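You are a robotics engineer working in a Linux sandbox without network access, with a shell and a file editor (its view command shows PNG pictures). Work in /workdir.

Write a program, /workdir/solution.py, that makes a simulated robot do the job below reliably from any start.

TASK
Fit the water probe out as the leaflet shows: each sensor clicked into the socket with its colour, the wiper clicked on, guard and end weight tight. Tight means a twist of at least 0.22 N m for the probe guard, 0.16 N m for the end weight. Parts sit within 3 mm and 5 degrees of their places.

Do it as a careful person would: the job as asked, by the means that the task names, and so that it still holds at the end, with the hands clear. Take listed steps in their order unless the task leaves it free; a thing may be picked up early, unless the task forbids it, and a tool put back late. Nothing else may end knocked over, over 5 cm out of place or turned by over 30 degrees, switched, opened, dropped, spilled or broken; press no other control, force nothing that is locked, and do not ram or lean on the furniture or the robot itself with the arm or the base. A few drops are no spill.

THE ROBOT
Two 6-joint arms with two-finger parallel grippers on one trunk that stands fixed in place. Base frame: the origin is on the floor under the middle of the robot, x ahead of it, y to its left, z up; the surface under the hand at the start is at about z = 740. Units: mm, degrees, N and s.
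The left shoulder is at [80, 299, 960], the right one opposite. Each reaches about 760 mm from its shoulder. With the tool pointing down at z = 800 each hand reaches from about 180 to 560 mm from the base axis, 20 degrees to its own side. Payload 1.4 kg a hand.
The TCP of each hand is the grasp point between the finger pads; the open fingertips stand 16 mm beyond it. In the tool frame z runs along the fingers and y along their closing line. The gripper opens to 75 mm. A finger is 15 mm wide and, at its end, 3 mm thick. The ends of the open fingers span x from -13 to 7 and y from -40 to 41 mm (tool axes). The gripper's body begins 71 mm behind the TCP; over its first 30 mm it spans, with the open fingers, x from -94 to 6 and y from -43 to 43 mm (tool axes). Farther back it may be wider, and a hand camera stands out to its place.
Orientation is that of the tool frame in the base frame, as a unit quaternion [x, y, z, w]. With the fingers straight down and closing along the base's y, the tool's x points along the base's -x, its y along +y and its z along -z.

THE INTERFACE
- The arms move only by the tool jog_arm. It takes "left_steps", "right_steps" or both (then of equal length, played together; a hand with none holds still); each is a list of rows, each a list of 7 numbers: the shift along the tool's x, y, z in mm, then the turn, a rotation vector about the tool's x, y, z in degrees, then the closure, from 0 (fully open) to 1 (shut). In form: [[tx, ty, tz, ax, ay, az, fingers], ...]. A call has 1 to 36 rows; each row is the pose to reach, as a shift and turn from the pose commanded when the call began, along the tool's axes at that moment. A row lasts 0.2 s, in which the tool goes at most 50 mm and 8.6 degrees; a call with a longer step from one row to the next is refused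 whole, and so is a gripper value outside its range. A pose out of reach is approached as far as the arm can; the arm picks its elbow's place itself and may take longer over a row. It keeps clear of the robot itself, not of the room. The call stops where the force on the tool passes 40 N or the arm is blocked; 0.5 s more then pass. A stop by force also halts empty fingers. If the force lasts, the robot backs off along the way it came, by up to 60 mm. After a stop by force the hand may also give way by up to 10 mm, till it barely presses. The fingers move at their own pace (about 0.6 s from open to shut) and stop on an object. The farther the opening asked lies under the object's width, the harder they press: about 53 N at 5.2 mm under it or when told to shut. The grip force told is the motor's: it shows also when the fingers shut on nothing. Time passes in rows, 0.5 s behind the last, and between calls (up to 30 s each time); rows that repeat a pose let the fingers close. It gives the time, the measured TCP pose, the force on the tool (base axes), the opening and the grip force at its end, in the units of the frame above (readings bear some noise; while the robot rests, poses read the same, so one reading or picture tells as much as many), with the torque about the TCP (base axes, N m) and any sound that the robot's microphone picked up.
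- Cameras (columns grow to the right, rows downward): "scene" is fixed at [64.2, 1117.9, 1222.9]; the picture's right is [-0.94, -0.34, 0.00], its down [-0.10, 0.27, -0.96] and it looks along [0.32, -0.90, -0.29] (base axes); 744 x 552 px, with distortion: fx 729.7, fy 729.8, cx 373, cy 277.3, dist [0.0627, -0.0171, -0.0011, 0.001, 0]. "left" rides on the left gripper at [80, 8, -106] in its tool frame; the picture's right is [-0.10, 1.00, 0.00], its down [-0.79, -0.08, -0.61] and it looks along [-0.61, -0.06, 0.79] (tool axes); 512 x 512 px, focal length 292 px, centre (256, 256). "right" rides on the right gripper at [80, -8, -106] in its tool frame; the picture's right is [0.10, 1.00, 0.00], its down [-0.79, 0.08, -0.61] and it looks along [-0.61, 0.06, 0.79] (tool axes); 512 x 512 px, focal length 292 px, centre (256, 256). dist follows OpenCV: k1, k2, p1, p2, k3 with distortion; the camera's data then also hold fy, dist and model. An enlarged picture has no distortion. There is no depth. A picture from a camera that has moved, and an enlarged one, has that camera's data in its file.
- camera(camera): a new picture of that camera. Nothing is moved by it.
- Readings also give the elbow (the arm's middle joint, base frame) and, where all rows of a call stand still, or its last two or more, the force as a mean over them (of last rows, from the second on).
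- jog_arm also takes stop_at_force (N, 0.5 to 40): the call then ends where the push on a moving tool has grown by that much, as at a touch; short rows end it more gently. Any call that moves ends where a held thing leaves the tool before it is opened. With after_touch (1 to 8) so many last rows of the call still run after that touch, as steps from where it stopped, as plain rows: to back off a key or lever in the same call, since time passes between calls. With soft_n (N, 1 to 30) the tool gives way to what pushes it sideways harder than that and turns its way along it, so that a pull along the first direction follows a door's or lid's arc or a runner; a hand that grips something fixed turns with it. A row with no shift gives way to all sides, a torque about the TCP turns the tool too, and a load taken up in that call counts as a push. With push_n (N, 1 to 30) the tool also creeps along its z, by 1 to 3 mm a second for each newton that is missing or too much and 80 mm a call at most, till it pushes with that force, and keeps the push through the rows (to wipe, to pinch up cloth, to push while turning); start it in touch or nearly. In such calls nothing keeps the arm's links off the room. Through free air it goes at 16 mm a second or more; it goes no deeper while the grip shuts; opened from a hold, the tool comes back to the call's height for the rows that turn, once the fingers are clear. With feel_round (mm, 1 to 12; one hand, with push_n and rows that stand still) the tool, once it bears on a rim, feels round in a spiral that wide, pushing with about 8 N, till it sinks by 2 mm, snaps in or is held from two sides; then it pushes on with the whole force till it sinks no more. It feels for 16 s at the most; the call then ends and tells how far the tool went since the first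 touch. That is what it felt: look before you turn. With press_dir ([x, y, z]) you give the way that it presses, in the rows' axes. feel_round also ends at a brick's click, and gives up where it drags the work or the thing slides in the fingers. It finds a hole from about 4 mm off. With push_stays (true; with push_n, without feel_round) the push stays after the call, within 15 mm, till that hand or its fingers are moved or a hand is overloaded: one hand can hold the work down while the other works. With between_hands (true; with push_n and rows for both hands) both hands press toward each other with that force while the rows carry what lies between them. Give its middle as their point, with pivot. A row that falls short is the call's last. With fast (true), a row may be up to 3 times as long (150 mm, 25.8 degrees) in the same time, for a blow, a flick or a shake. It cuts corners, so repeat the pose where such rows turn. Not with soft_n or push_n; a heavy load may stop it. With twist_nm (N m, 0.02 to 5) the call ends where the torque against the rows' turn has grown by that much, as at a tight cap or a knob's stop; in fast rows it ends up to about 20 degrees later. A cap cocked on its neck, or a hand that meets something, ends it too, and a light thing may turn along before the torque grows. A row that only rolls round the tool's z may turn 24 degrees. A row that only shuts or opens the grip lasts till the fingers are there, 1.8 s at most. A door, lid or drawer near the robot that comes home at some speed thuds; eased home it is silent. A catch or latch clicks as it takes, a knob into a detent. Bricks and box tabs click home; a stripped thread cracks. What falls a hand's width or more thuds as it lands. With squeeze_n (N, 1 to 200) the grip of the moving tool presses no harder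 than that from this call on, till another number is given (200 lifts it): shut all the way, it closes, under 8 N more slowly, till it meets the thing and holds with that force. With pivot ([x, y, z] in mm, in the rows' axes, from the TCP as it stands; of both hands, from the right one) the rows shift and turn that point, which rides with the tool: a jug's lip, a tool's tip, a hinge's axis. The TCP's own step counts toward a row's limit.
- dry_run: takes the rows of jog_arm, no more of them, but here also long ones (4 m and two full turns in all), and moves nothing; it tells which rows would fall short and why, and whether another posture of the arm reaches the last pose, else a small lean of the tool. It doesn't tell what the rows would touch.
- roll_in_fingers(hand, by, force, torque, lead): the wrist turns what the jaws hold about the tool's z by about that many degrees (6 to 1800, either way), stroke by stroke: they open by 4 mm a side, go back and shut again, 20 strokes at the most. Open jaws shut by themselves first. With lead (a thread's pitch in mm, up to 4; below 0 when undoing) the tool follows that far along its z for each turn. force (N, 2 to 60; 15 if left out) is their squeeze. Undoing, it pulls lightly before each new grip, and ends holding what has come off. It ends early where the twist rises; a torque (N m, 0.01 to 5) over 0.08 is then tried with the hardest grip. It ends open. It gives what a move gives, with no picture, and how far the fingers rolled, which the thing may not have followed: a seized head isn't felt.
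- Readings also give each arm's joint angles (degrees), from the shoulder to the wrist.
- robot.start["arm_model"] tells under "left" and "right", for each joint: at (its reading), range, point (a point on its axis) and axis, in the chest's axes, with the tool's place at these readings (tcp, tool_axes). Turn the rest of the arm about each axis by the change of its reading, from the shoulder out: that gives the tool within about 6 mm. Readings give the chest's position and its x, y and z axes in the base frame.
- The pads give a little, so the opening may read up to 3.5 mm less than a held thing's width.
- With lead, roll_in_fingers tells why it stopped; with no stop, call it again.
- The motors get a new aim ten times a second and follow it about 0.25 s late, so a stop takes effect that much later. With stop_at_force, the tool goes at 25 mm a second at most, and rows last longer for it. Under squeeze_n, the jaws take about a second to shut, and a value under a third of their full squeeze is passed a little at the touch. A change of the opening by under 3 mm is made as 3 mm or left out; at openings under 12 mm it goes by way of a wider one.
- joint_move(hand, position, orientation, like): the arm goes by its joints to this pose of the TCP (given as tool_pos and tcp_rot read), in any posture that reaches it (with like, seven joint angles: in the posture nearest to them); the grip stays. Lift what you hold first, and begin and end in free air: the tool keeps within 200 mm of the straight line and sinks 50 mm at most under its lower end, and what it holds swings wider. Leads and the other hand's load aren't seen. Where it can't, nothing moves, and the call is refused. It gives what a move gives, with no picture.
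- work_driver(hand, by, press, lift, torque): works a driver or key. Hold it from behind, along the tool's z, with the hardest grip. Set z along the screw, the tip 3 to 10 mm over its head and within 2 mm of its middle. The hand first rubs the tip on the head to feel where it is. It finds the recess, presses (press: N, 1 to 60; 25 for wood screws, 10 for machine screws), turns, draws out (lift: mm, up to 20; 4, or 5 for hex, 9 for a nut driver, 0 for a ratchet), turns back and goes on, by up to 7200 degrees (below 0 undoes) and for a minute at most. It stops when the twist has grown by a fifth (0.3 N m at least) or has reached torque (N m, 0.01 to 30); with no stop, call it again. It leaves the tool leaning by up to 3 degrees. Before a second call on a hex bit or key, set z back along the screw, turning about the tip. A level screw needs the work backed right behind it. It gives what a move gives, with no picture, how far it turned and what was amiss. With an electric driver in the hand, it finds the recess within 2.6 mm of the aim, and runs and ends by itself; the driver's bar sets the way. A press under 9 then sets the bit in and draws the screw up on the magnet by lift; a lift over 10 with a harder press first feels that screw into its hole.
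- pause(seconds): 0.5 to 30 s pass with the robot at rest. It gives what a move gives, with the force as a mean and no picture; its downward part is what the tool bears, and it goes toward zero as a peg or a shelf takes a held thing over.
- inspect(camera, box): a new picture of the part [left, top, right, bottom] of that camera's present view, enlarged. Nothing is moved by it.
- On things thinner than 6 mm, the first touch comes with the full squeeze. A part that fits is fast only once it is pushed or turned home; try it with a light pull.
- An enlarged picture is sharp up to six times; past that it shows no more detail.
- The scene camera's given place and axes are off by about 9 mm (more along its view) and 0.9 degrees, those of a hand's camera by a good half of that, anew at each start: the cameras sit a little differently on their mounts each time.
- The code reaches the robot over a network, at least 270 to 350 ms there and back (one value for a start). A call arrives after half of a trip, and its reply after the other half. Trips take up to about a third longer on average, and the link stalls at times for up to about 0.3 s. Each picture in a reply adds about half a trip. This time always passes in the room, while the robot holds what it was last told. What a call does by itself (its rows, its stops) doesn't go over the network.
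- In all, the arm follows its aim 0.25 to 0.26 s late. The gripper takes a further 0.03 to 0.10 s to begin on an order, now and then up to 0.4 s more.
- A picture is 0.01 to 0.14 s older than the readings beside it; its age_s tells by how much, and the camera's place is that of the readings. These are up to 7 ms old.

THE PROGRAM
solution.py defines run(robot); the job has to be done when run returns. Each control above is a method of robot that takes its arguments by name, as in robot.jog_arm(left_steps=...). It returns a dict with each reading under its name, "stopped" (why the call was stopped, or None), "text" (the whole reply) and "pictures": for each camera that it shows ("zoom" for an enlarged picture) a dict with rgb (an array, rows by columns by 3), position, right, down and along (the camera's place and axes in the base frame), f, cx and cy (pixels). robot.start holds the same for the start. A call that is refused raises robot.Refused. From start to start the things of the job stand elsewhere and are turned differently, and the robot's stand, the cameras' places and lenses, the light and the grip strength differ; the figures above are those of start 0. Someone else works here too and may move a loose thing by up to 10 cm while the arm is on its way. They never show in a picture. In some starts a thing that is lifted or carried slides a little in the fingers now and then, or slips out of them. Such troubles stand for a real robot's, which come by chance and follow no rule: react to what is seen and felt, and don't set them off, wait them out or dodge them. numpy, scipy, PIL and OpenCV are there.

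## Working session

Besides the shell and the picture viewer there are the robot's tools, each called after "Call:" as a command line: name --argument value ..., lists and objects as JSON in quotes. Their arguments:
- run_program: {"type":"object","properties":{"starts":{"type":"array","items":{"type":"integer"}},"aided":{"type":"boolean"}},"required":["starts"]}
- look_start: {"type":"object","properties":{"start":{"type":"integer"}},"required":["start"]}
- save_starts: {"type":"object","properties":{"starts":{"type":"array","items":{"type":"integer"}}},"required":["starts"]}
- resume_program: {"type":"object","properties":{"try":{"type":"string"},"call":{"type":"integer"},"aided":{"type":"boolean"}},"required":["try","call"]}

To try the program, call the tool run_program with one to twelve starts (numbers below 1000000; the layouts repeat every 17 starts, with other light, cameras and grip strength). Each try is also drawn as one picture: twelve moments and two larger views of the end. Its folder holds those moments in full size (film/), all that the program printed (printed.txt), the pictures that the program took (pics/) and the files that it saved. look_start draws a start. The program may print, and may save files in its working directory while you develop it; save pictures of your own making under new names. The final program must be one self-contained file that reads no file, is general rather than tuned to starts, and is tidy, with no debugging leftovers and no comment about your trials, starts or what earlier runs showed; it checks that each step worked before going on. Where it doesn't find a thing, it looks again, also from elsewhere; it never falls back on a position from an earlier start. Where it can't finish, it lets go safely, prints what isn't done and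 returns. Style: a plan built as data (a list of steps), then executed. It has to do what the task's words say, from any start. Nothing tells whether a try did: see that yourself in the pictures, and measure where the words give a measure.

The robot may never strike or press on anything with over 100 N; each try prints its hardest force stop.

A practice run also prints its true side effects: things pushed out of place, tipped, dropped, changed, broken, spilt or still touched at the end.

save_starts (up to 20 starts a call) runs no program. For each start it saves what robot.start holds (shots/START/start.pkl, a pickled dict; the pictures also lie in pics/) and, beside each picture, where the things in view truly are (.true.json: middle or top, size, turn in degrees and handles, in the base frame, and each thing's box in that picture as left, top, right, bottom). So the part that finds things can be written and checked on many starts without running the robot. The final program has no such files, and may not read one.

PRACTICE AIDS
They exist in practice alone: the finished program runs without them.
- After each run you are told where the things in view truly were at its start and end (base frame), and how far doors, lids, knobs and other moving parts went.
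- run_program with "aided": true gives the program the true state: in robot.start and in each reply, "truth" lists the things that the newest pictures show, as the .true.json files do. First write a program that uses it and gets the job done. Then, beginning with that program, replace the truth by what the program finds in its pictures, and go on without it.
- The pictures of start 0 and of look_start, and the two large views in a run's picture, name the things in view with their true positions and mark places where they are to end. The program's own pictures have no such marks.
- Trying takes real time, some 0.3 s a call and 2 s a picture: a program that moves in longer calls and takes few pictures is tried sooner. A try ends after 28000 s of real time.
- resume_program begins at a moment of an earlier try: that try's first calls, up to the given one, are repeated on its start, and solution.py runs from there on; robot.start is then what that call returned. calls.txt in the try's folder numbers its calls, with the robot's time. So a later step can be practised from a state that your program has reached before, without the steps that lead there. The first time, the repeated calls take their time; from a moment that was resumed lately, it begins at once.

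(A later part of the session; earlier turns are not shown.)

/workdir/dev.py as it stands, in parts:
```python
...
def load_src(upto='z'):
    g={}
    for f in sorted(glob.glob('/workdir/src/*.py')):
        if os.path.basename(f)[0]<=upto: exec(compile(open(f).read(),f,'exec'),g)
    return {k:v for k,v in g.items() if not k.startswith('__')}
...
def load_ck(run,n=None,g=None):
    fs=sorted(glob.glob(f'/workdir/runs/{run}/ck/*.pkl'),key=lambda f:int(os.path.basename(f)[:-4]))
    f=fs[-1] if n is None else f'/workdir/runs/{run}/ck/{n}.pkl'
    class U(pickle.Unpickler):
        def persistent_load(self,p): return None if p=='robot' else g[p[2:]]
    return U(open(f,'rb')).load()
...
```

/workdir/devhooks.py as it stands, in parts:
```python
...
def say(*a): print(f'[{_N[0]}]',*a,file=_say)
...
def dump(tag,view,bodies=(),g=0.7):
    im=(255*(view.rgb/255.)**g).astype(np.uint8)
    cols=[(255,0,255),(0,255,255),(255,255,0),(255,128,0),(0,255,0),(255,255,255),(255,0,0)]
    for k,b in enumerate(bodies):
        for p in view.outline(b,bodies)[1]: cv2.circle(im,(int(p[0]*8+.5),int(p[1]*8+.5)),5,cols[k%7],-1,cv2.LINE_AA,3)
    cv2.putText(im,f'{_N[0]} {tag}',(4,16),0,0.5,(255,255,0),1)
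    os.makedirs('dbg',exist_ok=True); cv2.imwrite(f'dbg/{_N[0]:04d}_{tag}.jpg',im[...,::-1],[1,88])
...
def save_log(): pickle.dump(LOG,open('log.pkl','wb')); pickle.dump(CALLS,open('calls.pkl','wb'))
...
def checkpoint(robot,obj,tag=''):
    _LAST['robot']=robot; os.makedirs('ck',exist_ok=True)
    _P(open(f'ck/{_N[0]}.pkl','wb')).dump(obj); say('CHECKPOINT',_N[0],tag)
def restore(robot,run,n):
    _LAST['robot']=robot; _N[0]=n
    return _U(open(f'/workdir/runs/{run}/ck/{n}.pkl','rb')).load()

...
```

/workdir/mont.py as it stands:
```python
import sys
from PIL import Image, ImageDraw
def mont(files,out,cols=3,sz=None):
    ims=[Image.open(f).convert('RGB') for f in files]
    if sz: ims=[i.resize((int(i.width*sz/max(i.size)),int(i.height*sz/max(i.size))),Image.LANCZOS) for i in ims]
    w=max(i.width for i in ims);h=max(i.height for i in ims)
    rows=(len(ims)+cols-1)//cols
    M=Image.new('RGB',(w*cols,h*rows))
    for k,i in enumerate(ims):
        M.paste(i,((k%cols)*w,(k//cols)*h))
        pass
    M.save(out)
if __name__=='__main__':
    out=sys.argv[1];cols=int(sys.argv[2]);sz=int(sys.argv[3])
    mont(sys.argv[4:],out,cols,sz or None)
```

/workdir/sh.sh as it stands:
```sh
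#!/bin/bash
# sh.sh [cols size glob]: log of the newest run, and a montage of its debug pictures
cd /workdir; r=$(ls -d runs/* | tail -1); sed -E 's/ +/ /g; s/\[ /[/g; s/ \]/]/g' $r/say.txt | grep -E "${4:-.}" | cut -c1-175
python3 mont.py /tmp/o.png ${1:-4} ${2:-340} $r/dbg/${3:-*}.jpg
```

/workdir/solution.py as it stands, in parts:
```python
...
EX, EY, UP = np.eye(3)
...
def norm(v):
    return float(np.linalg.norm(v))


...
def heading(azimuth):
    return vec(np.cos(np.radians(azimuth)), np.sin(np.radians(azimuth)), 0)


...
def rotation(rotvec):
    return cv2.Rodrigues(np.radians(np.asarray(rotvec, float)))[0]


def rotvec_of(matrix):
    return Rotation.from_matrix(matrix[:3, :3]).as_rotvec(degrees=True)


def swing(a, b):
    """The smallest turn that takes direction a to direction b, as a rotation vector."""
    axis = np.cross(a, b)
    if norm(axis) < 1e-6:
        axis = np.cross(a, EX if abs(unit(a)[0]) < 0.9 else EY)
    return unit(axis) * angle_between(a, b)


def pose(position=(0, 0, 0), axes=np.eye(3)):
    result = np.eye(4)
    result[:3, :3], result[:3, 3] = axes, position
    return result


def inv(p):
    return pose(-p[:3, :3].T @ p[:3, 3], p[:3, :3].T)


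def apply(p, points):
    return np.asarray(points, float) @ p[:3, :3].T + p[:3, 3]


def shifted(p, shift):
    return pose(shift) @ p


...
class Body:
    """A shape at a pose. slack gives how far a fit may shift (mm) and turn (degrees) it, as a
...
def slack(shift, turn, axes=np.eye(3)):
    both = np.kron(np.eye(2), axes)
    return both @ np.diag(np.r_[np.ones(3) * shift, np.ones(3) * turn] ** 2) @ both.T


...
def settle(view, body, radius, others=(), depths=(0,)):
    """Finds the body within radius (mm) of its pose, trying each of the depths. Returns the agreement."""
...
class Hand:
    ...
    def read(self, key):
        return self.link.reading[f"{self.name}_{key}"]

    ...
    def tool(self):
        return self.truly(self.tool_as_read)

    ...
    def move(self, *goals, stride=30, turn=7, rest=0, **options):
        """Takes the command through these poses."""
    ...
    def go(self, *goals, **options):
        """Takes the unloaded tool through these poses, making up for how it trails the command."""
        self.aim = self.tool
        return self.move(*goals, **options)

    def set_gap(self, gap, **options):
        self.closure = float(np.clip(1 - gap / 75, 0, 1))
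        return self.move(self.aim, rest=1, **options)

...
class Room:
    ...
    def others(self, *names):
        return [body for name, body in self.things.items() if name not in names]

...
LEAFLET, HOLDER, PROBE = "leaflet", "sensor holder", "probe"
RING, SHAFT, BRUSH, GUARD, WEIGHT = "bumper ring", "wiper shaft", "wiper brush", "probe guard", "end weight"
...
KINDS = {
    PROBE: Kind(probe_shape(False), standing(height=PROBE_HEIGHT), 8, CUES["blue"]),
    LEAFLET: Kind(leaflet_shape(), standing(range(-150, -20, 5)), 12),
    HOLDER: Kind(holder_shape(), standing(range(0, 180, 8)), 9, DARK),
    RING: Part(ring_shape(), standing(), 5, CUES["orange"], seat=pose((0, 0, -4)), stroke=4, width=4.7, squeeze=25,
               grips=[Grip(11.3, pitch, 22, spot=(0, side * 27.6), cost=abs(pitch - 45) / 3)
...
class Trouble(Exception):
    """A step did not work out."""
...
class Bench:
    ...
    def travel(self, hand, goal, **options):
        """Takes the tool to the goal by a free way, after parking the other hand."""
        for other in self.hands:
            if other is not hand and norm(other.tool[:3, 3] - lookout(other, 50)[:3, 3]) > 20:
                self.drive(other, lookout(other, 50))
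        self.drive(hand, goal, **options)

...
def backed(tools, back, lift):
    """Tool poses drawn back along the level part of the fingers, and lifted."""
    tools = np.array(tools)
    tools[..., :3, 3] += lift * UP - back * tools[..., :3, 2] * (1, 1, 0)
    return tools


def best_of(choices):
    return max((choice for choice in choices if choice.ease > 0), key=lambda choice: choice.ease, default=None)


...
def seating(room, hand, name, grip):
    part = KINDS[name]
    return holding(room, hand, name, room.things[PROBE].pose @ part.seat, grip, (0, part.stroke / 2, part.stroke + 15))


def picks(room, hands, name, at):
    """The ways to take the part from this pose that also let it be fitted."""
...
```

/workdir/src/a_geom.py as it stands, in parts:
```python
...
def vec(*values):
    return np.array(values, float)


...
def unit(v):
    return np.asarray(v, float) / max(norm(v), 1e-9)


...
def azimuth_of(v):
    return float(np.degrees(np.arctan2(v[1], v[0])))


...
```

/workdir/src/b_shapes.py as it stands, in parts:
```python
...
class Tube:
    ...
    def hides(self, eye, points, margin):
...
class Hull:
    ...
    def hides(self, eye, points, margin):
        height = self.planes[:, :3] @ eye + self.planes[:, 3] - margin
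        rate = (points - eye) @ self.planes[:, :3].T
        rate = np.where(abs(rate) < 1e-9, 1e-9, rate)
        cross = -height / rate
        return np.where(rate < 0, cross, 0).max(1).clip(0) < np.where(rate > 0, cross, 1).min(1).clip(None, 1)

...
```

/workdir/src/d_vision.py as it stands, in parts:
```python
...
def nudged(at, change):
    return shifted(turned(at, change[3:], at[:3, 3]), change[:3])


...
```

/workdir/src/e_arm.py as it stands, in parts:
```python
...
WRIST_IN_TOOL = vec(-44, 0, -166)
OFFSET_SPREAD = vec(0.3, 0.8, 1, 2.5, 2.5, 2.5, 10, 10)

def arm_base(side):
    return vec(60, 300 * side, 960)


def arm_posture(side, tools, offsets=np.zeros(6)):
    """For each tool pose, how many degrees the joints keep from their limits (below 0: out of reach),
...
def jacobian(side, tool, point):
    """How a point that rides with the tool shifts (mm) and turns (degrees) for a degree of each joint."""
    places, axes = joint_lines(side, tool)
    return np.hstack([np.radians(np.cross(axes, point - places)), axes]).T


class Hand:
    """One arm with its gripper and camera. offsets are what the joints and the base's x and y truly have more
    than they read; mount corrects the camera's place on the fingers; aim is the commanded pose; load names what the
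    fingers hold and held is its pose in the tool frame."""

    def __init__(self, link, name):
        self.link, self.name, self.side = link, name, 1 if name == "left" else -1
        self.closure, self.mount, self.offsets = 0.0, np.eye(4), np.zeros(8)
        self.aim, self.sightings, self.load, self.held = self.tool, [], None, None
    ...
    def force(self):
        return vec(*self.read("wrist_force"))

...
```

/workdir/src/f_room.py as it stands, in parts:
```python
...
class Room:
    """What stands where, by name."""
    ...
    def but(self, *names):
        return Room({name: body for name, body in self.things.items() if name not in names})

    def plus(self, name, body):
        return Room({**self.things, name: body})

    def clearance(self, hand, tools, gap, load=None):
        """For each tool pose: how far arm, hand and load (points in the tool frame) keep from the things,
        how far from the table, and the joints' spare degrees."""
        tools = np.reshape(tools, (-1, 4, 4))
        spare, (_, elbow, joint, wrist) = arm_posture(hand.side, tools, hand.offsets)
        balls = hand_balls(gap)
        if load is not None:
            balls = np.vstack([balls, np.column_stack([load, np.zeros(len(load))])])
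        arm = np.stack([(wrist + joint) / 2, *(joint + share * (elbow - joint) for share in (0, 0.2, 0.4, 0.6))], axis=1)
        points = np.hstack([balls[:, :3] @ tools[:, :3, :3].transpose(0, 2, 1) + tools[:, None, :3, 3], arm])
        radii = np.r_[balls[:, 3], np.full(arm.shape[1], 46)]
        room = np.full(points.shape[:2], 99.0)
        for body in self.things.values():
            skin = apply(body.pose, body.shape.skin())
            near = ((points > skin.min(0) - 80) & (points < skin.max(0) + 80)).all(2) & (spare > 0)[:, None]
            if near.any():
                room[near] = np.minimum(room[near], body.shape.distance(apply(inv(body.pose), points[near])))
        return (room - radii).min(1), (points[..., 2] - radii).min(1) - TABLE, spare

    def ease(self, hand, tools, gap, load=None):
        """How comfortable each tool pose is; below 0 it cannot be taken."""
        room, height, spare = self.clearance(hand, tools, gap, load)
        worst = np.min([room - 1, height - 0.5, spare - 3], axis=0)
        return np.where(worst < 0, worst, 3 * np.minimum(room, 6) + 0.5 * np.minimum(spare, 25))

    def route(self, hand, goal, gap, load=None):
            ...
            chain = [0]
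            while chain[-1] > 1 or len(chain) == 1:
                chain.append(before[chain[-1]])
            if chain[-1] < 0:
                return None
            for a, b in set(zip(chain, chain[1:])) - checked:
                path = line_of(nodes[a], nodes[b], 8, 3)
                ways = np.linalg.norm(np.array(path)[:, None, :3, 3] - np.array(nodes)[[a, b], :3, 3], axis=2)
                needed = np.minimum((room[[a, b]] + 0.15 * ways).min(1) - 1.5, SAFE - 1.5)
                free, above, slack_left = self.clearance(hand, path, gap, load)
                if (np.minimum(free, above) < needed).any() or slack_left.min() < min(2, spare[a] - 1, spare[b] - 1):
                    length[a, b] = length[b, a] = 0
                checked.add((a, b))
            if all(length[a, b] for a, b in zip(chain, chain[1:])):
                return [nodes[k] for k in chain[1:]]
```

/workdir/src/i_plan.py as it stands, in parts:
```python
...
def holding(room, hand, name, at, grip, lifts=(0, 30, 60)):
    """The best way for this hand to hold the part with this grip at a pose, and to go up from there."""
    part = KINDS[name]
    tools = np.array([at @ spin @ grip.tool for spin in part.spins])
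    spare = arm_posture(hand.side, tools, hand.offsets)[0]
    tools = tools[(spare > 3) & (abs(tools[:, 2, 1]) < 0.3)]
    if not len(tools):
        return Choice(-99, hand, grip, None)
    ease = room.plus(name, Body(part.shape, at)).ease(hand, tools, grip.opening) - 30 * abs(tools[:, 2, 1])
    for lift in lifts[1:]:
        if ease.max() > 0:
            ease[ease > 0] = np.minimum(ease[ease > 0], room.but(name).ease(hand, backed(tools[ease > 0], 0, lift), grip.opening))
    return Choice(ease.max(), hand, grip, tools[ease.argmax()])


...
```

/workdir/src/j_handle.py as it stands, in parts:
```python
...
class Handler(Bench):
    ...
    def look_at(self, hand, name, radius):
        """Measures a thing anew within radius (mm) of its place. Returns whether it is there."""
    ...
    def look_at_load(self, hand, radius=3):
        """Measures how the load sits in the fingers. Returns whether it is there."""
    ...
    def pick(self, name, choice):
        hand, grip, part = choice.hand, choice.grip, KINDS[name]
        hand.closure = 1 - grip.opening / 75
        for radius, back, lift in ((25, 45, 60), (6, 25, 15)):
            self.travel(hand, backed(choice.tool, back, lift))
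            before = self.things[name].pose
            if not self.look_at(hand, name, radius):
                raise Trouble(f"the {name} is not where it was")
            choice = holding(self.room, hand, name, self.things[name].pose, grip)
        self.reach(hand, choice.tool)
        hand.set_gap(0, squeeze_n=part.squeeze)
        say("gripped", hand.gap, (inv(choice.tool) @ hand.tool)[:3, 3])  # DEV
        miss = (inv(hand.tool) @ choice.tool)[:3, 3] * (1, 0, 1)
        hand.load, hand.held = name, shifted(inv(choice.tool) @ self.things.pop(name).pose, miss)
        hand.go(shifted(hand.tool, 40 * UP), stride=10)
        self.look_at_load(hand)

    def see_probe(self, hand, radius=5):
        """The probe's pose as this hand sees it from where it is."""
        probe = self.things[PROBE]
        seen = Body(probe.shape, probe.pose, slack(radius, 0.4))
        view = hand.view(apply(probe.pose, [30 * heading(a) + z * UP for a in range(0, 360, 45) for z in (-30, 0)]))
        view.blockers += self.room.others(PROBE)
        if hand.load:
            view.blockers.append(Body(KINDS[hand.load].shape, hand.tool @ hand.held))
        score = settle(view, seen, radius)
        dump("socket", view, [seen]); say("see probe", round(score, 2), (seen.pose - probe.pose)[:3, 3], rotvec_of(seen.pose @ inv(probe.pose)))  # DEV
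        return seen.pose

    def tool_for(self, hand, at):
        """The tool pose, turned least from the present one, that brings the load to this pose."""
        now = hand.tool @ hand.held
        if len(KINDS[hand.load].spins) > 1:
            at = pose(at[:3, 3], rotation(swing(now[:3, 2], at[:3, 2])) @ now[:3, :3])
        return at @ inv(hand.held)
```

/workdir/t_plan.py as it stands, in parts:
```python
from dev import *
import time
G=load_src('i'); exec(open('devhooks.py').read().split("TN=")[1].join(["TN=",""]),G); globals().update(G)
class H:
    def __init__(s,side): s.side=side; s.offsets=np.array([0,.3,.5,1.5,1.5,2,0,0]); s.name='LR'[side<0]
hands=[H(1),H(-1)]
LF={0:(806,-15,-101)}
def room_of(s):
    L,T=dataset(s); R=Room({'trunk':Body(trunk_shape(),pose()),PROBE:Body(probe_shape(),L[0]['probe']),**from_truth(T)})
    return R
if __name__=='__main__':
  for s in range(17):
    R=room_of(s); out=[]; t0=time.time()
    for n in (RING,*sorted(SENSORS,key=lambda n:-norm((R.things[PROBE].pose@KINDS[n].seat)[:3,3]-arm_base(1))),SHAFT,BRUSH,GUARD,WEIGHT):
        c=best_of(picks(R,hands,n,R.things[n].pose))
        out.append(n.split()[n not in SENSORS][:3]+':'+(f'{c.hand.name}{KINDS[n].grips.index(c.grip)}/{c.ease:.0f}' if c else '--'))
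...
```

View /tmp/o.png

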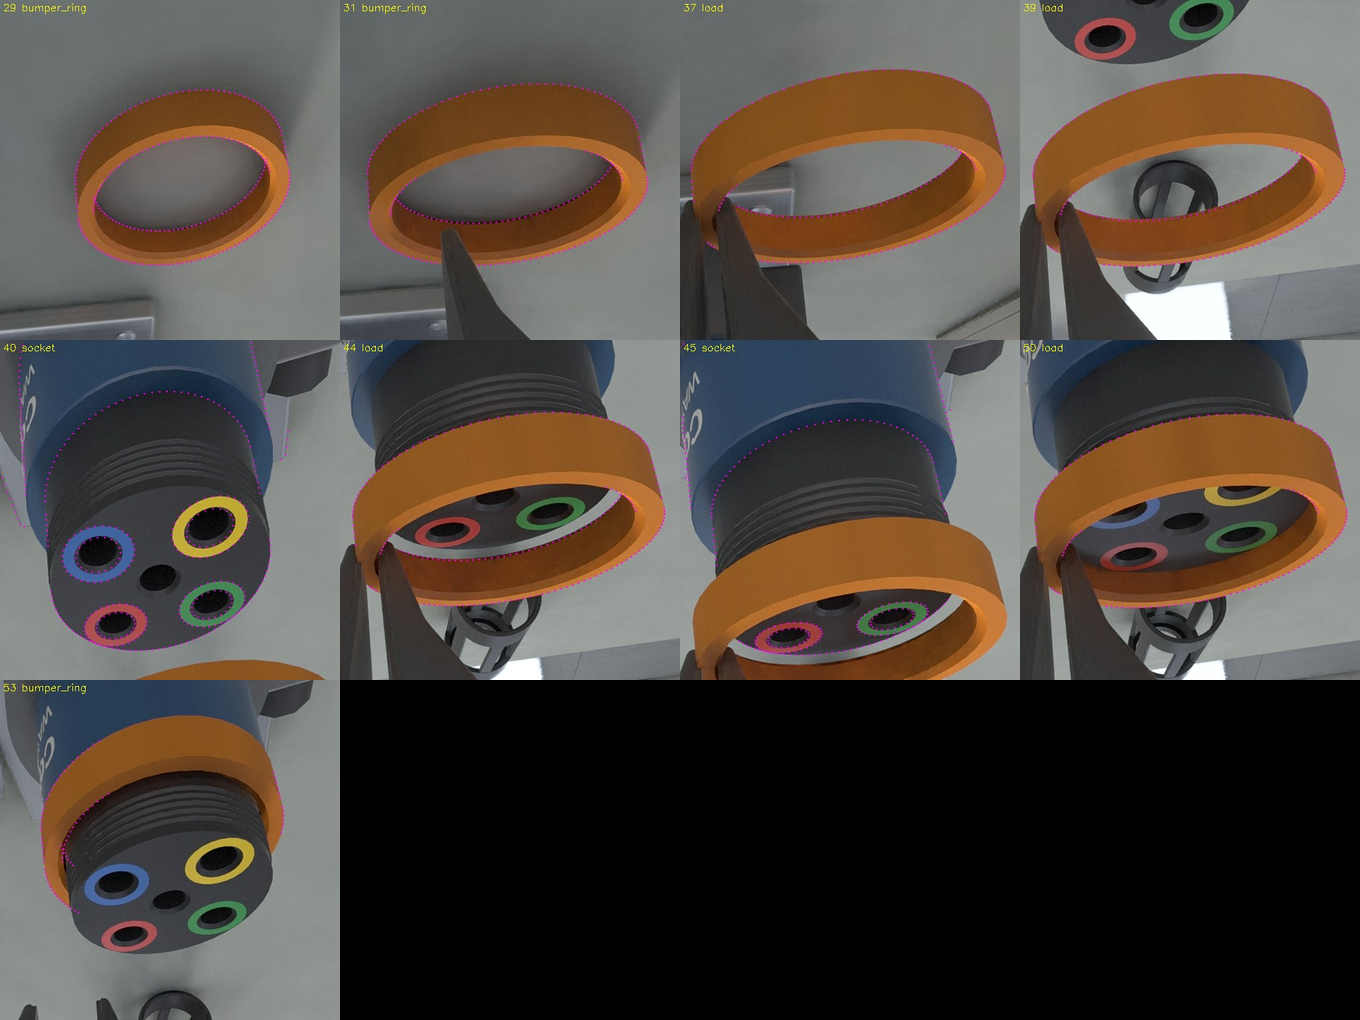

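```bash
cd /workdir && python3 - <<'E'
p='src/j_handle.py'; s=open(p).read()
s=s[:s.index("    def see_probe")]+'''    def see_probe(self, hand, radius=5):
        """The probe's pose as this hand sees it from where it is."""
        probe = self.things[PROBE]
        seen = Body(probe.shape, probe.pose, slack(radius, 0.4))
        view = hand.view(apply(probe.pose, [28 * heading(a) + z * UP for a in range(0, 360, 45) for z in (-28, 0)]))
        view.blockers += self.room.others(PROBE)
        if hand.load:
            view.blockers.append(Body(KINDS[hand.load].shape, hand.tool @ hand.held))
        score = settle(view, seen, radius)
        dump("socket", view, [seen]); say("see probe", round(score, 2), (seen.pose - probe.pose)[:3, 3], rotvec_of(seen.pose @ inv(probe.pose)))  # DEV
        return seen.pose

    def tool_for(self, hand, at):
        """The tool pose, turned least from the present one, that brings the load to this pose."""
        now = hand.tool @ hand.held
        if len(KINDS[hand.load].spins) > 1:
            at = pose(at[:3, 3], rotation(swing(now[:3, 2], at[:3, 2])) @ now[:3, :3])
        return at @ inv(hand.held)
'''
open(p,'w').write(s)
E
cat > expb.py <<'E'

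def begin(robot,run,n,cls):
    B=restore(robot,run,n); B.__class__=cls
    for k,b in B.things.items():
        if k in KINDS and k!=PROBE: b.shape=KINDS[k].shape
    return B
def rel(h,P):
    r=inv(P)@h.tool@h.held; return np.r_[r[:3,3],np.degrees(r[:2,2])].round(2)
def heard(B): return [l for l in B.link.reading['text'].split('\n') if not l.startswith(('left','right','chest','t:','stops so'))]
E
cat > exp11.py <<'E'
def run(robot):
    B=begin(robot,'016_start17',53,Handler)
    try:
      for k,n in enumerate(('green sensor','yellow sensor','red sensor','blue sensor',SHAFT)):
        c=best_of(picks(B.room,B.hands,n,B.things[n].pose)); h=c.hand; part=KINDS[n]
        B.pick(n,c)
        s=seating(B.room,h,n,c.grip)
        B.travel(h,shifted(s.tool,40*UP))
        B.look_at_load(h); P=B.see_probe(h)@part.seat
        h.go(B.tool_for(h,P@pose((0,0,20))))
        for z in (17,15,14,14):
            P=B.see_probe(h)@part.seat; e=rel(h,P); say('rel',e)
            if norm(e[:2])<0.7 and e[2]<18: break
            h.go(B.tool_for(h,P@pose((0,0,z))))
        h.go(shifted(h.tool,-(e[2]-4)*UP),stride=2); say('down',rel(h,P),h.force)
        if rel(h,P)[2]>8: raise Trouble('rim')
        down=(h.tool[:3,:3].T@-UP).tolist()
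        opt=[dict(push_n=30,press_dir=down,soft_n=3),dict(push_n=30,press_dir=down),dict(push_n=30,press_dir=down,soft_n=8)][k%3]
        h.move(h.aim,rest=14,**opt); say('pushed',rel(h,P),h.force,heard(B))
        B.look_at_load(h,6); say('seen',rel(h,B.see_probe(h)@part.seat))
        h.aim=h.tool; h.set_gap(22); h.go(backed(h.tool,10,30)); 
        B.things[n]=Body(part.shape,B.things[PROBE].pose@part.seat); h.load=None
        P=B.see_probe(h)@part.seat; B.look_at(h,n,5); say('final',(inv(P)@B.things[n].pose)[:3,3])
        B.things[n]=Body(part.shape,B.things[PROBE].pose@part.seat)
        checkpoint(robot,B)
    except Exception: say(traceback.format_exc())
    save_log()
E
cat > mk.sh <<'E'
#!/bin/bash
# mk.sh upto exp.py
cd /workdir; cat src/[a-$1]_*.py devhooks.py expb.py $2 > solution.py; python3 -m py_compile solution.py
E
./mk.sh j exp11.py
```

```text
(no output)
```

Call:
resume_program --try "016_start17" --call 53 --aided true

```text
start 17: the program ran to its end; ended at 155 s after 52 calls; force stops 0; side effects: none; picture: runs/017_start17/film.png
truly, at the start (base frame, mm): bumper ring middle [564.0, 150.0, 745.0], turned 98.0 degrees; green oxygen sensor middle [425.0, 318.0, 783.0], turned -117.0 degrees; blue acidity sensor middle [409.0, 286.0, 783.0], turned -117.0 degrees; yellow turbidity sensor middle [392.0, 254.0, 783.0], turned -117.0 degrees; red conductivity sensor middle [376.0, 222.0, 783.0], turned -117.0 degrees; wiper shaft middle [360.0, 190.0, 795.0], turned -117.0 degrees; wiper brush middle [338.0, 148.0, 780.0], turned -117.0 degrees; probe guard middle [498.0, -343.0, 769.0], turned -101.0 degrees; end weight middle [432.0, -19.0, 750.0], turned 49.0 degrees; sensor holder middle [382.0, 234.0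, 765.0], turned -117.0 degrees; funnel lid middle [535.0, 505.0, 753.0], turned -90.0 degrees; silicone bung middle [470.0, 565.0, 753.0], turned -90.0 degrees
truly, at the end (base frame, mm): bumper ring middle [510.0, 10.0, 830.0], turned 94.0 degrees; green oxygen sensor middle [522.0, -2.0, 877.0], turned 119.0 degrees; blue acidity sensor middle [408.0, 286.0, 783.0], turned -117.0 degrees; yellow turbidity sensor middle [522.0, 22.0, 878.0], turned 113.0 degrees; red conductivity sensor middle [376.0, 222.0, 783.0], turned -117.0 degrees; wiper shaft middle [359.0, 190.0, 795.0], turned -117.0 degrees; wiper brush middle [338.0, 148.0, 780.0], turned -117.0 degrees; probe guard middle [498.0, -343.0, 769.0], turned -101.0 degrees; end weight middle [432.0, -19.0, 750.0], turned 49.0 degrees; sensor holder middle [382.0, 235.0, 765.0], turned -117.0 degrees; probe leaflet middle [806.0, -15.0, 873.0], turned -101.0 degrees
```

```bash
cd /workdir && ./sh.sh 4 340 '*load' '^\[[0-9]*\] [a-zA-Z]{2}|push_n|Error|Trouble|File'
```

```text
[55] look green sensor 0.98 [430.89 317.43 740.54] [5.89 -0.57 -3.46] [0.54 0.39 -0.01]
[57] look green sensor 0.98 [432.26 318.8 740.65] [1.37 1.36 0.11] [-0.23 -0.52 -0.01]
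[59] gripped 10.7 [0.38 -0.61 -0.45]
[61] load 1.0 [-1.12 0.01 -1.63] [-0.07 -0.55 0.05]
[63] load 1.0 [0.06 0.02 0.04] [0.05 0.31 -0.06]
[64] see probe 0.98 [-1.83 -1.43 -1.35] [-0.11 -0.14 -0.2]
[66] see probe 0.97 [-1.68 -1.78 0.11] [-0.1 -0.18 -0.38]
[66] rel [1.6 0.16 17.36 -0.12 -0.53]
[68] see probe 0.96 [-1.76 -1.71 -0.08] [-0.08 -0.21 -0.33]
[68] rel [-0.99 -0.64 17.2 0.31 0.37]
[70] see probe 0.96 [-1.59 -0.49 -1.22] [-0. -0.12 -0.29]
[70] rel [-1.19 0.16 16.75 -0.22 0.1]
[72] see probe 0.97 [-0.31 -0.01 0.15] [-0.07 -0.18 -0.24]
[72] rel [-1.52 1.65 12.17 -0.08 -0.13]
[74] down [-0.61 0.28 7.57 0.01 -0.07] [5.7 -2.6 2.3]
[75] l t115.4 [524.19 -1.93 897.79] n15 err [-1.77 -0.76 -15.41] [-5.75 -1.49 -1.72] F[-5.2, 7.4, 23.3] T[-0.06, 0.29, 0.13] gap 10.7/52.1 {'push_n': 30, 'press_dir': [0.74, -
[75] pushed [-8.02 0.99 -9.78 5.76 1.38] [-5.2 7.4 23.3] ['heard: snap']
[76] load 1.0 [4.34 -0.96 -5.99] [-0.02 6.28 -0.9]
[77] see probe 0.08 [-3.53 1.88 2.75] [0.06 0.03 0.]
[77] seen [-2.82 -0.17 -12.28 -0.19 -0.05]
[80] see probe 0.84 [-0.3 0.4 -0.11] [-0.04 -0.35 -0.17]
[81] look green sensor 1.0 [527.87 -6. 837.45] [-0.28 0.03 -0.55] [0.67 -0.13 0.]
[81] final [-0.33 0.02 -0.51]
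[81] CHECKPOINT 81 
[83] look yellow sensor 0.93 [399.52 253.37 742.87] [7.52 -0.63 -1.13] [0.13 0.59 -0.03]
[85] look yellow sensor 0.96 [398.45 251.63 743.08] [-1.06 -1.74 0.22] [0.32 -0.82 -0.02]
[88] gripped 11.1 [0.23 0.09 0.48]
[90] load 0.64 [0.31 -0.09 0.05] [0.06 0.22 -0.04]
[92] load 0.99 [-0.99 0.08 0.93] [0.03 -0.74 0.03]
[93] see probe 0.93 [-2.55 -0.77 -1.27] [0.06 -0.09 -0.38]
[95] see probe 0.9 [-1.92 -1.56 -1.23] [-0.01 -0.1 -0.38]
[95] rel [0.92 0.51 20.9 0.11 -0.37]
[97] see probe 0.89 [-1.65 -1.85 -0.66] [0. -0.17 -0.33]
[97] rel [-0.06 -0.16 15.43 0.08 -0.08]
[98] down [-0.08 0.57 4.02 -0. -0.02] [8. -1.6 0.5]
[99] l t150.1 [522.97 16.67 896.78] n15 err [-2.69 -4.41 -16.4] [-4.43 -0.05 -1.05] F[-8.2, 15.8, 29.7] T[0.05, -0.34, -0.02] gap 10.7/53.0 {'push_n': 30, 'press_dir': [0.74, 
[99] pushed [-10.06 2.6 -11.75 4.51 -0.03] [-8.2 15.8 29.7] []
[100] load 1.0 [4.59 0.72 -6.24] [-0.32 6.29 0.47]
[101] see probe 0.09 [-4.89 -0.73 -1.5] [-0.08 -0.01 -0.02]
[101] seen [-3.42 -0.2 -10.64 -1.86 -0.34]
[104] see probe 0.8 [-0.57 0.54 -0.78] [0.07 -0.21 -0.16]
[105] look yellow sensor 0.96 [528.15 17.05 837.7] [-0.1 -0.4 -0.3] [0.09 -0.4 0.]
[105] final [-0.91 -0.41 0.42]
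[105] CHECKPOINT 105 
[105] Traceback (most recent call last):
 File "solution.py", line 1380, in run
 File "solution.py", line 1278, in pick
 File "solution.py", line 1072, in travel
 File "solution.py", line 1079, in drive
 raise Trouble(f"the {hand.name} hand finds no free way")
<run_path>.Trouble: the left hand finds no free way
```

```bash
cd /workdir && python3 - <<'E'
p='src/i_plan.py'; s=open(p).read()
s=s.replace('''            ease[ease > 0] = np.minimum(ease[ease > 0], room.but(name).ease(hand, backed(tools[ease > 0], 0, lift), grip.opening))
''','''            ease[ease > 0] = np.minimum(ease[ease > 0], room.but(name).ease(hand, backed(tools[ease > 0], 0, lift), grip.opening))
    ease *= 1 - 0.3 * abs(tools[:, :3, 1] @ unit((at[:3, 3] - arm_base(hand.side)) * (1, 1, 0)))
''')
open(p,'w').write(s)
p='src/j_handle.py'; s=open(p).read()
s=s.replace('''            self.travel(hand, backed(choice.tool, back, lift))
''','''            stands = [backed(choice.tool, share * back, lift + more) for more in (0, 15, 40) for share in (1, 0.5, 0)]
            self.travel(hand, stands[(self.room.ease(hand, stands, grip.opening) > 12).argmax()])
''')
open(p,'w').write(s)
p='src/e_arm.py'; s=open(p).read()
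s=s.replace('''class Hand:''','''def give(side, tool, force):
    """How the command has to lead the tool (shift and turn) for the soft joints to push with this force."""
    moves = jacobian(side, tool, tool[:3, 3])
    return moves @ (np.degrees(moves[:3].T @ force) / 1000 / STIFFNESS)


class Hand:''')
s=s.replace("OFFSET_SPREAD =","STIFFNESS = vec(4.4, 4.4, 4.4, 2.5, 0.25, 0.16)\nOFFSET_SPREAD =")
open(p,'w').write(s)
E
cat > exp11.py <<'E'
def run(robot):
    B=begin(robot,'017_start17',105,Handler)
    try:
      for k,n in enumerate(('red sensor','blue sensor',SHAFT)):
        c=best_of(picks(B.room,B.hands,n,B.things[n].pose)); h=c.hand; part=KINDS[n]
        B.pick(n,c)
        s=seating(B.room,h,n,c.grip)
        B.travel(h,shifted(s.tool,40*UP if k<2 else 85*UP))
        B.look_at_load(h); P=B.see_probe(h)@part.seat
        h.go(B.tool_for(h,P@pose((0,0,19))))
        for z in (17,15,15):
            P=B.see_probe(h)@part.seat; e=rel(h,P); say('rel',e)
            if norm(e[:2])<1.5: break
            h.go(B.tool_for(h,P@pose((0,0,z))))
        h.go(B.tool_for(h,P@pose((0,0,2))),stride=2); say('down',rel(h,P),h.force)
        if rel(h,P)[2]>8: raise Trouble('rim')
        checkpoint(robot,B)
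        line=B.tool_for(h,P@pose((0,0,1))); h.aim=h.tool
        for f in range(5,45,5):
            miss=np.r_[(line[:3,3]-h.tool[:3,3])*(1,1,0),rotvec_of(line@inv(h.tool))]
            st=h.move(nudged(h.aim,give(h.side,line,-5*UP)+0.6*miss),stride=2); say('push',f,rel(h,P),miss,h.force,heard(B))
            if st or heard(B): break
        h.move(nudged(h.aim,give(h.side,line,f*UP)),stride=4)
        B.look_at_load(h,6); say('seen',rel(h,B.see_probe(h)@part.seat))
        h.aim=h.tool; h.set_gap(22); h.go(backed(h.tool,10,30)); 
        B.things[n]=Body(part.shape,B.things[PROBE].pose@part.seat); h.load=None
        checkpoint(robot,B)
    except Exception: say(traceback.format_exc())
    save_log()
E
./mk.sh j exp11.py
```

```text
(no output)
```

Call:
resume_program --try "017_start17" --call 105 --aided true

```text
start 17: the program ran to its end; ended at 155 s after 0 calls; force stops 0; side effects: none; picture: runs/018_start17/film.png
truly, at the start (base frame, mm): bumper ring middle [564.0, 150.0, 745.0], turned 98.0 degrees; green oxygen sensor middle [425.0, 318.0, 783.0], turned -117.0 degrees; blue acidity sensor middle [409.0, 286.0, 783.0], turned -117.0 degrees; yellow turbidity sensor middle [392.0, 254.0, 783.0], turned -117.0 degrees; red conductivity sensor middle [376.0, 222.0, 783.0], turned -117.0 degrees; wiper shaft middle [360.0, 190.0, 795.0], turned -117.0 degrees; wiper brush middle [338.0, 148.0, 780.0], turned -117.0 degrees; probe guard middle [498.0, -343.0, 769.0], turned -101.0 degrees; end weight middle [432.0, -19.0, 750.0], turned 49.0 degrees; sensor holder middle [382.0, 234.0, 765.0], turned -117.0 degrees; funnel lid middle [535.0, 505.0, 753.0], turned -90.0 degrees; silicone bung middle [470.0, 565.0, 753.0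], turned -90.0 degrees
truly, at the end (base frame, mm): bumper ring middle [510.0, 10.0, 830.0], turned 94.0 degrees; green oxygen sensor middle [522.0, -2.0, 877.0], turned 119.0 degrees; blue acidity sensor middle [408.0, 286.0, 783.0], turned -117.0 degrees; yellow turbidity sensor middle [522.0, 22.0, 878.0], turned 111.0 degrees; red conductivity sensor middle [376.0, 222.0, 783.0], turned -117.0 degrees; wiper shaft middle [359.0, 190.0, 795.0], turned -117.0 degrees; wiper brush middle [338.0, 148.0, 780.0], turned -117.0 degrees; probe guard middle [498.0, -343.0, 769.0], turned -101.0 degrees; end weight middle [432.0, -19.0, 750.0], turned 49.0 degrees; sensor holder middle [382.0, 235.0, 765.0], turned -117.0 degrees; probe leaflet middle [806.0, -15.0, 873.0], turned -101.0 degrees
```

```bash
cd /workdir && ./sh.sh 4 340 '*load' '^\[[0-9]*\] (rel|down|push|seen|load|see|CH)|Error|Trouble|File'
```

```text
 File "solution.py", line 1389, in run
 File "solution.py", line 1287, in pick
 File "solution.py", line 1078, in travel
 File "solution.py", line 1086, in drive
 raise Trouble(f"the {hand.name} hand finds no free way")
<run_path>.Trouble: the left hand finds no free wayTraceback (most recent call last):
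  File "/workdir/mont.py", line 15, in <module>
    mont(sys.argv[4:],out,cols,sz or None)
    ~~~~^^^^^^^^^^^^^^^^^^^^^^^^^^^^^^^^^^
  File "/workdir/mont.py", line 4, in mont
    ims=[Image.open(f).convert('RGB') for f in files]
         ~~~~~~~~~~^^^
    fp = builtins.open(filename, "rb")
FileNotFoundError: [Errno 2] No such file or directory: 'runs/018_start17/dbg/*load.jpg'
```

```bash
cd /workdir && cat > /tmp/t.py <<'E'
import sys; sys.path.insert(0,'/workdir')
from dev import *
G=load_src('j'); globals().update(G)
B=load_ck('017_start17',105,G); h=B.hands[0]; n='red sensor'
c=best_of(picks(B.room,B.hands,n,B.things[n].pose))
print(c.ease,c.tool[:3,3],azimuth_of(c.tool[:3,2]),h.tool[:3,3],azimuth_of(h.tool[:3,2]),h.gap,h.closure)
print(B.room.clearance(h,[h.tool,c.tool,backed(c.tool,45,60)],25))
for k,b in B.things.items(): print(k,Room({k:b}).clearance(h,[h.tool,backed(h.tool,0,30),backed(h.tool,0,70)],25)[0])
print(B.room.clearance(h,[h.tool,backed(h.tool,0,30),backed(h.tool,0,70)],25))
E
python3 /tmp/t.py
```

```text
27.64551840098338 [373.6 217.3 816.1] 63.0 [522.28  27.08 896.51] -79.8282854514696 21.8 0.7066666666666667
(array([ 2.48,  6.34, 18.07]), array([141.25,  60.93, 120.93]), array([40.34, 18.76, 10.08]))
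trunk [53. 53. 53.]
probe [31.55 53.   53.  ]
blue sensor [53. 53. 53.]
red sensor [53. 53. 53.]
wiper shaft [53. 53. 53.]
wiper brush [53. 53. 53.]
probe guard [53. 53. 53.]
end weight [53. 53. 53.]
sensor holder [53. 53. 53.]
bumper ring [45.21 53.   53.  ]
green sensor [15.27 16.03 41.99]
yellow sensor [ 2.48  2.59 35.43]
(array([ 2.48,  2.59, 35.43]), array([141.25, 171.25, 211.25]), array([40.34, 40.34, 33.27]))
```

```bash
cd /workdir && sed -i 's/0.15 \* ways).min(1) - 1.5/0.2 * (ways - 40).clip(0)).min(1) - 1.5/' src/f_room.py && ./mk.sh j exp11.py
```

```text
(no output)
```

Call:
resume_program --try "017_start17" --call 105 --aided true

```text
start 17: the program ran to its end; ended at 167 s after 3 calls; force stops 0; side effects: none; picture: runs/019_start17/film.png
truly, at the start (base frame, mm): bumper ring middle [564.0, 150.0, 745.0], turned 98.0 degrees; green oxygen sensor middle [425.0, 318.0, 783.0], turned -117.0 degrees; blue acidity sensor middle [409.0, 286.0, 783.0], turned -117.0 degrees; yellow turbidity sensor middle [392.0, 254.0, 783.0], turned -117.0 degrees; red conductivity sensor middle [376.0, 222.0, 783.0], turned -117.0 degrees; wiper shaft middle [360.0, 190.0, 795.0], turned -117.0 degrees; wiper brush middle [338.0, 148.0, 780.0], turned -117.0 degrees; probe guard middle [498.0, -343.0, 769.0], turned -101.0 degrees; end weight middle [432.0, -19.0, 750.0], turned 49.0 degrees; sensor holder middle [382.0, 234.0, 765.0], turned -117.0 degrees; funnel lid middle [535.0, 505.0, 753.0], turned -90.0 degrees; silicone bung middle [470.0, 565.0, 753.0], turned -90.0 degrees
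truly, at the end (base frame, mm): bumper ring middle [510.0, 10.0, 830.0], turned 94.0 degrees; green oxygen sensor middle [522.0, -2.0, 877.0], turned 119.0 degrees; blue acidity sensor middle [408.0, 286.0, 783.0], turned -117.0 degrees; yellow turbidity sensor middle [522.0, 22.0, 878.0], turned 115.0 degrees; red conductivity sensor middle [376.0, 222.0, 783.0], turned -117.0 degrees; wiper shaft middle [359.0, 190.0, 795.0], turned -117.0 degrees; wiper brush middle [338.0, 148.0, 780.0], turned -117.0 degrees; probe guard middle [498.0, -343.0, 769.0], turned -101.0 degrees; end weight middle [432.0, -19.0, 750.0], turned 49.0 degrees; sensor holder middle [382.0, 235.0, 765.0], turned -117.0 degrees; funnel lid middle [535.0, 505.0, 753.0], turned -90.0 degrees; silicone bung middle [470.0, 565.0, 753.0], turned -90.0 degrees
```

```bash
cd /workdir && ./sh.sh 4 340 '*load' '^\[[0-9]*\] (rel|down|push|seen|load|see|CH)|Error|Trouble|File'
```

```text
 File "solution.py", line 1389, in run
 File "solution.py", line 1290, in pick
 raise Trouble(f"the {name} is not where it was")
<run_path>.Trouble: the red sensor is not where it wasTraceback (most recent call last):
  File "/workdir/mont.py", line 15, in <module>
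    mont(sys.argv[4:],out,cols,sz or None)
    ~~~~^^^^^^^^^^^^^^^^^^^^^^^^^^^^^^^^^^
  File "/workdir/mont.py", line 4, in mont
    ims=[Image.open(f).convert('RGB') for f in files]
         ~~~~~~~~~~^^^
    fp = builtins.open(filename, "rb")
FileNotFoundError: [Errno 2] No such file or directory: 'runs/019_start17/dbg/*load.jpg'
```

```bash
cd /workdir && ./sh.sh 1 400 '*' 'look|  ?l t' 
```

```text
[106] l t160.3 [194.27 461.45 1075.25] n20 err [-0.71 0.58 0.25] [0.11 -0.28 0.09] F[-2.0, -2.4, -1.1] T[-0.02, -0.03, -0.02] gap 21.8/0.1 
[108] look red sensor 0.0 [372.08 213.4 752.18] [-3.92 -8.6 8.18] [0. 0. 0.]
```

View /tmp/o.png

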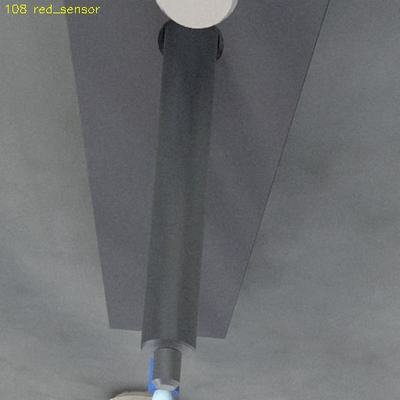

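```bash
cd /workdir && cat > src/i_plan.py <<'E'


# ------------------------------------------------------------------ choosing hands and grips

class Choice:
    """A hand, a grip and the tool pose that takes it, with how comfortable that is."""

    def __init__(self, ease, hand, grip, tool):
        self.ease, self.hand, self.grip, self.tool = ease, hand, grip, tool


def backed(tools, back, lift):
    """Tool poses drawn back along the level part of the fingers, and lifted."""
    tools = np.array(tools)
    tools[..., :3, 3] += lift * UP - back * tools[..., :3, 2] * (1, 1, 0)
    return tools


def best_of(choices):
    return max((choice for choice in choices if choice.ease > 0), key=lambda choice: choice.ease, default=None)


def holding(room, hand, name, at, grip, lifts=(30, 60), in_sight=True):
    """The best way for this hand to hold the part with this grip at a pose, and to go up from there.
    The arm is stiffest where the fingers point straight away from its base."""
    part, room = KINDS[name], room.but(name)
    tools = np.array([at @ spin @ grip.tool for spin in part.spins])
    tools = tools[(arm_posture(hand.side, tools, hand.offsets)[0] > 3) & (abs(tools[:, 2, 1]) < 0.3)]
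    if not len(tools):
        return Choice(-99, hand, grip, None)
    ease = room.plus(name, Body(part.shape, at)).ease(hand, tools, grip.opening)
    for lift in lifts:
        free = ease > 0
        if free.any():
            ease[free] = np.minimum(ease[free], room.ease(hand, backed(tools[free], 0, lift), grip.opening))
    ease *= 1 - abs(tools[:, 2, 1]) - 0.3 * abs(tools[:, :3, 1] @ unit((at[:3, 3] - arm_base(hand.side)) * (1, 1, 0)))
    if in_sight:
        eyes = backed(tools, 25, 25) @ vec(80, 8 * hand.side, -106, 1)
        ease *= np.where(room.screened(apply(at, part.middle) + 4 * UP, eyes[:, :3]), 0.3, 1)
    return Choice(ease.max(), hand, grip, tools[ease.argmax()])


def seating(room, hand, name, grip):
    part = KINDS[name]
    return holding(room, hand, name, room.things[PROBE].pose @ part.seat, grip, (part.stroke / 2, part.stroke + 15), False)


def picks(room, hands, name, at):
    """The ways to take the part from this pose that also let it be fitted."""
    for hand in hands:
        for grip in KINDS[name].grips:
            choice = holding(room, hand, name, at, grip)
            if choice.ease > 0:
                choice.ease = min(choice.ease, seating(room, hand, name, grip).ease) * (1 - grip.cost / 30)
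                yield choice
E
python3 - <<'E'
p='src/f_room.py'; s=open(p).read()
s=s.replace('''    def clearance(self''','''    def screened(self, point, eyes):
        """For each eye, whether something stands in or close to its line of sight to the point."""
        return np.any([body.shape.hides(apply(inv(body.pose), point), apply(inv(body.pose), eyes), 5)
                       for body in self.things.values()], axis=0)

    def clearance(self''')
open(p,'w').write(s)
E
python3 t_plan.py | cut -c1-110; ./mk.sh j exp11.py
```

```text
0 rin:L4/14 gre:L1/27 yel:L0/23 red:L0/23 blu:L0/14 sha:L1/22 bru:R11/23 gua:R2/20 wei:R0/30 0.9
1 rin:L5/14 gre:L0/30 yel:L0/25 red:L0/26 blu:L0/14 sha:R0/22 bru:L2/21 gua:R7/17 wei:R0/30 0.8
2 rin:R4/14 gre:L0/30 yel:L0/24 red:L0/28 blu:L0/15 sha:L0/22 bru:L13/22 gua:R2/18 wei:L0/30 0.6
3 rin:R4/14 gre:L0/30 yel:L0/25 red:L0/27 blu:L0/14 sha:R1/22 bru:R5/22 gua:-- wei:L0/30 0.8
4 rin:R5/10 gre:L0/30 yel:L0/23 red:L0/29 blu:L0/15 sha:L1/22 bru:L13/22 gua:R3/17 wei:R1/28 0.8
5 rin:R5/12 gre:L1/27 yel:L0/23 red:L1/26 blu:L0/15 sha:L1/23 bru:L4/22 gua:-- wei:L0/30 0.8
6 rin:-- gre:L0/26 yel:L0/24 red:L0/27 blu:R0/15 sha:R1/22 bru:L4/24 gua:L5/7 wei:R0/30 0.7
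7 rin:R4/14 gre:L0/30 yel:L0/24 red:L0/28 blu:L0/14 sha:L1/22 bru:R11/23 gua:R3/14 wei:L0/30 0.9
8 rin:L4/14 gre:L1/26 yel:L0/24 red:L0/25 blu:L0/14 sha:L1/22 bru:R11/23 gua:-- wei:R0/30 0.9
9 rin:L4/14 gre:L0/28 yel:L0/23 red:L0/23 blu:L0/15 sha:L1/23 bru:L4/20 gua:-- wei:R1/27 0.7
10 rin:L4/14 gre:L0/28 yel:L0/24 red:L0/24 blu:L0/14 sha:L0/21 bru:L2/20 gua:-- wei:L2/27 0.6
11 rin:-- gre:L0/30 yel:L2/22 red:L0/27 blu:L0/14 sha:R0/22 bru:L15/21 gua:-- wei:R2/25 0.5
12 rin:R4/14 gre:L0/29 yel:L2/22 red:L0/27 blu:R0/15 sha:R1/22 bru:L10/23 gua:R3/12 wei:R0/27 0.7
13 rin:R4/14 gre:L0/30 yel:L0/24 red:L0/28 blu:L0/15 sha:L1/22 bru:L4/22 gua:R3/12 wei:R0/30 0.8
14 rin:L4/14 gre:L0/28 yel:L0/24 red:L0/27 blu:L0/14 sha:L1/21 bru:L4/23 gua:L7/15 wei:L0/22 0.8
15 rin:R5/8 gre:L0/27 yel:L0/23 red:L0/29 blu:L0/15 sha:L1/22 bru:L4/23 gua:-- wei:L1/29 0.5
16 rin:R4/14 gre:L0/27 yel:L2/22 red:L0/27 blu:R0/15 sha:R1/22 bru:L10/24 gua:R2/21 wei:R0/30 0.8
```

Call:
resume_program --try "017_start17" --call 105 --aided true

```text
start 17: the program ran to its end; ended at 270 s after 77 calls; force stops 0; side effects: none; picture: runs/020_start17/film.png
truly, at the start (base frame, mm): bumper ring middle [564.0, 150.0, 745.0], turned 98.0 degrees; green oxygen sensor middle [425.0, 318.0, 783.0], turned -117.0 degrees; blue acidity sensor middle [409.0, 286.0, 783.0], turned -117.0 degrees; yellow turbidity sensor middle [392.0, 254.0, 783.0], turned -117.0 degrees; red conductivity sensor middle [376.0, 222.0, 783.0], turned -117.0 degrees; wiper shaft middle [360.0, 190.0, 795.0], turned -117.0 degrees; wiper brush middle [338.0, 148.0, 780.0], turned -117.0 degrees; probe guard middle [498.0, -343.0, 769.0], turned -101.0 degrees; end weight middle [432.0, -19.0,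 750.0], turned 49.0 degrees; sensor holder middle [382.0, 234.0, 765.0], turned -117.0 degrees; funnel lid middle [535.0, 505.0, 753.0], turned -90.0 degrees; silicone bung middle [470.0, 565.0, 753.0], turned -90.0 degrees
truly, at the end (base frame, mm): bumper ring middle [510.0, 10.0, 830.0], turned 94.0 degrees; green oxygen sensor middle [522.0, -2.0, 877.0], turned 119.0 degrees; blue acidity sensor middle [498.0, 22.0, 877.0], turned -73.0 degrees; yellow turbidity sensor middle [522.0, 22.0, 878.0], turned 111.0 degrees; red conductivity sensor middle [498.0, -2.0, 877.0], turned -71.0 degrees; wiper shaft middle [510.0, 10.0, 889.0], turned -103.0 degrees; wiper brush middle [338.0, 148.0, 780.0], turned -117.0 degrees; probe guard middle [498.0, -343.0, 769.0], turned -101.0 degrees; end weight middle [432.0, -19.0, 750.0], turned 49.0 degrees; sensor holder middle [382.0, 235.0, 765.0], turned -117.0 degrees; probe leaflet middle [806.0, -15.0, 873.0], turned -101.0 degrees
```

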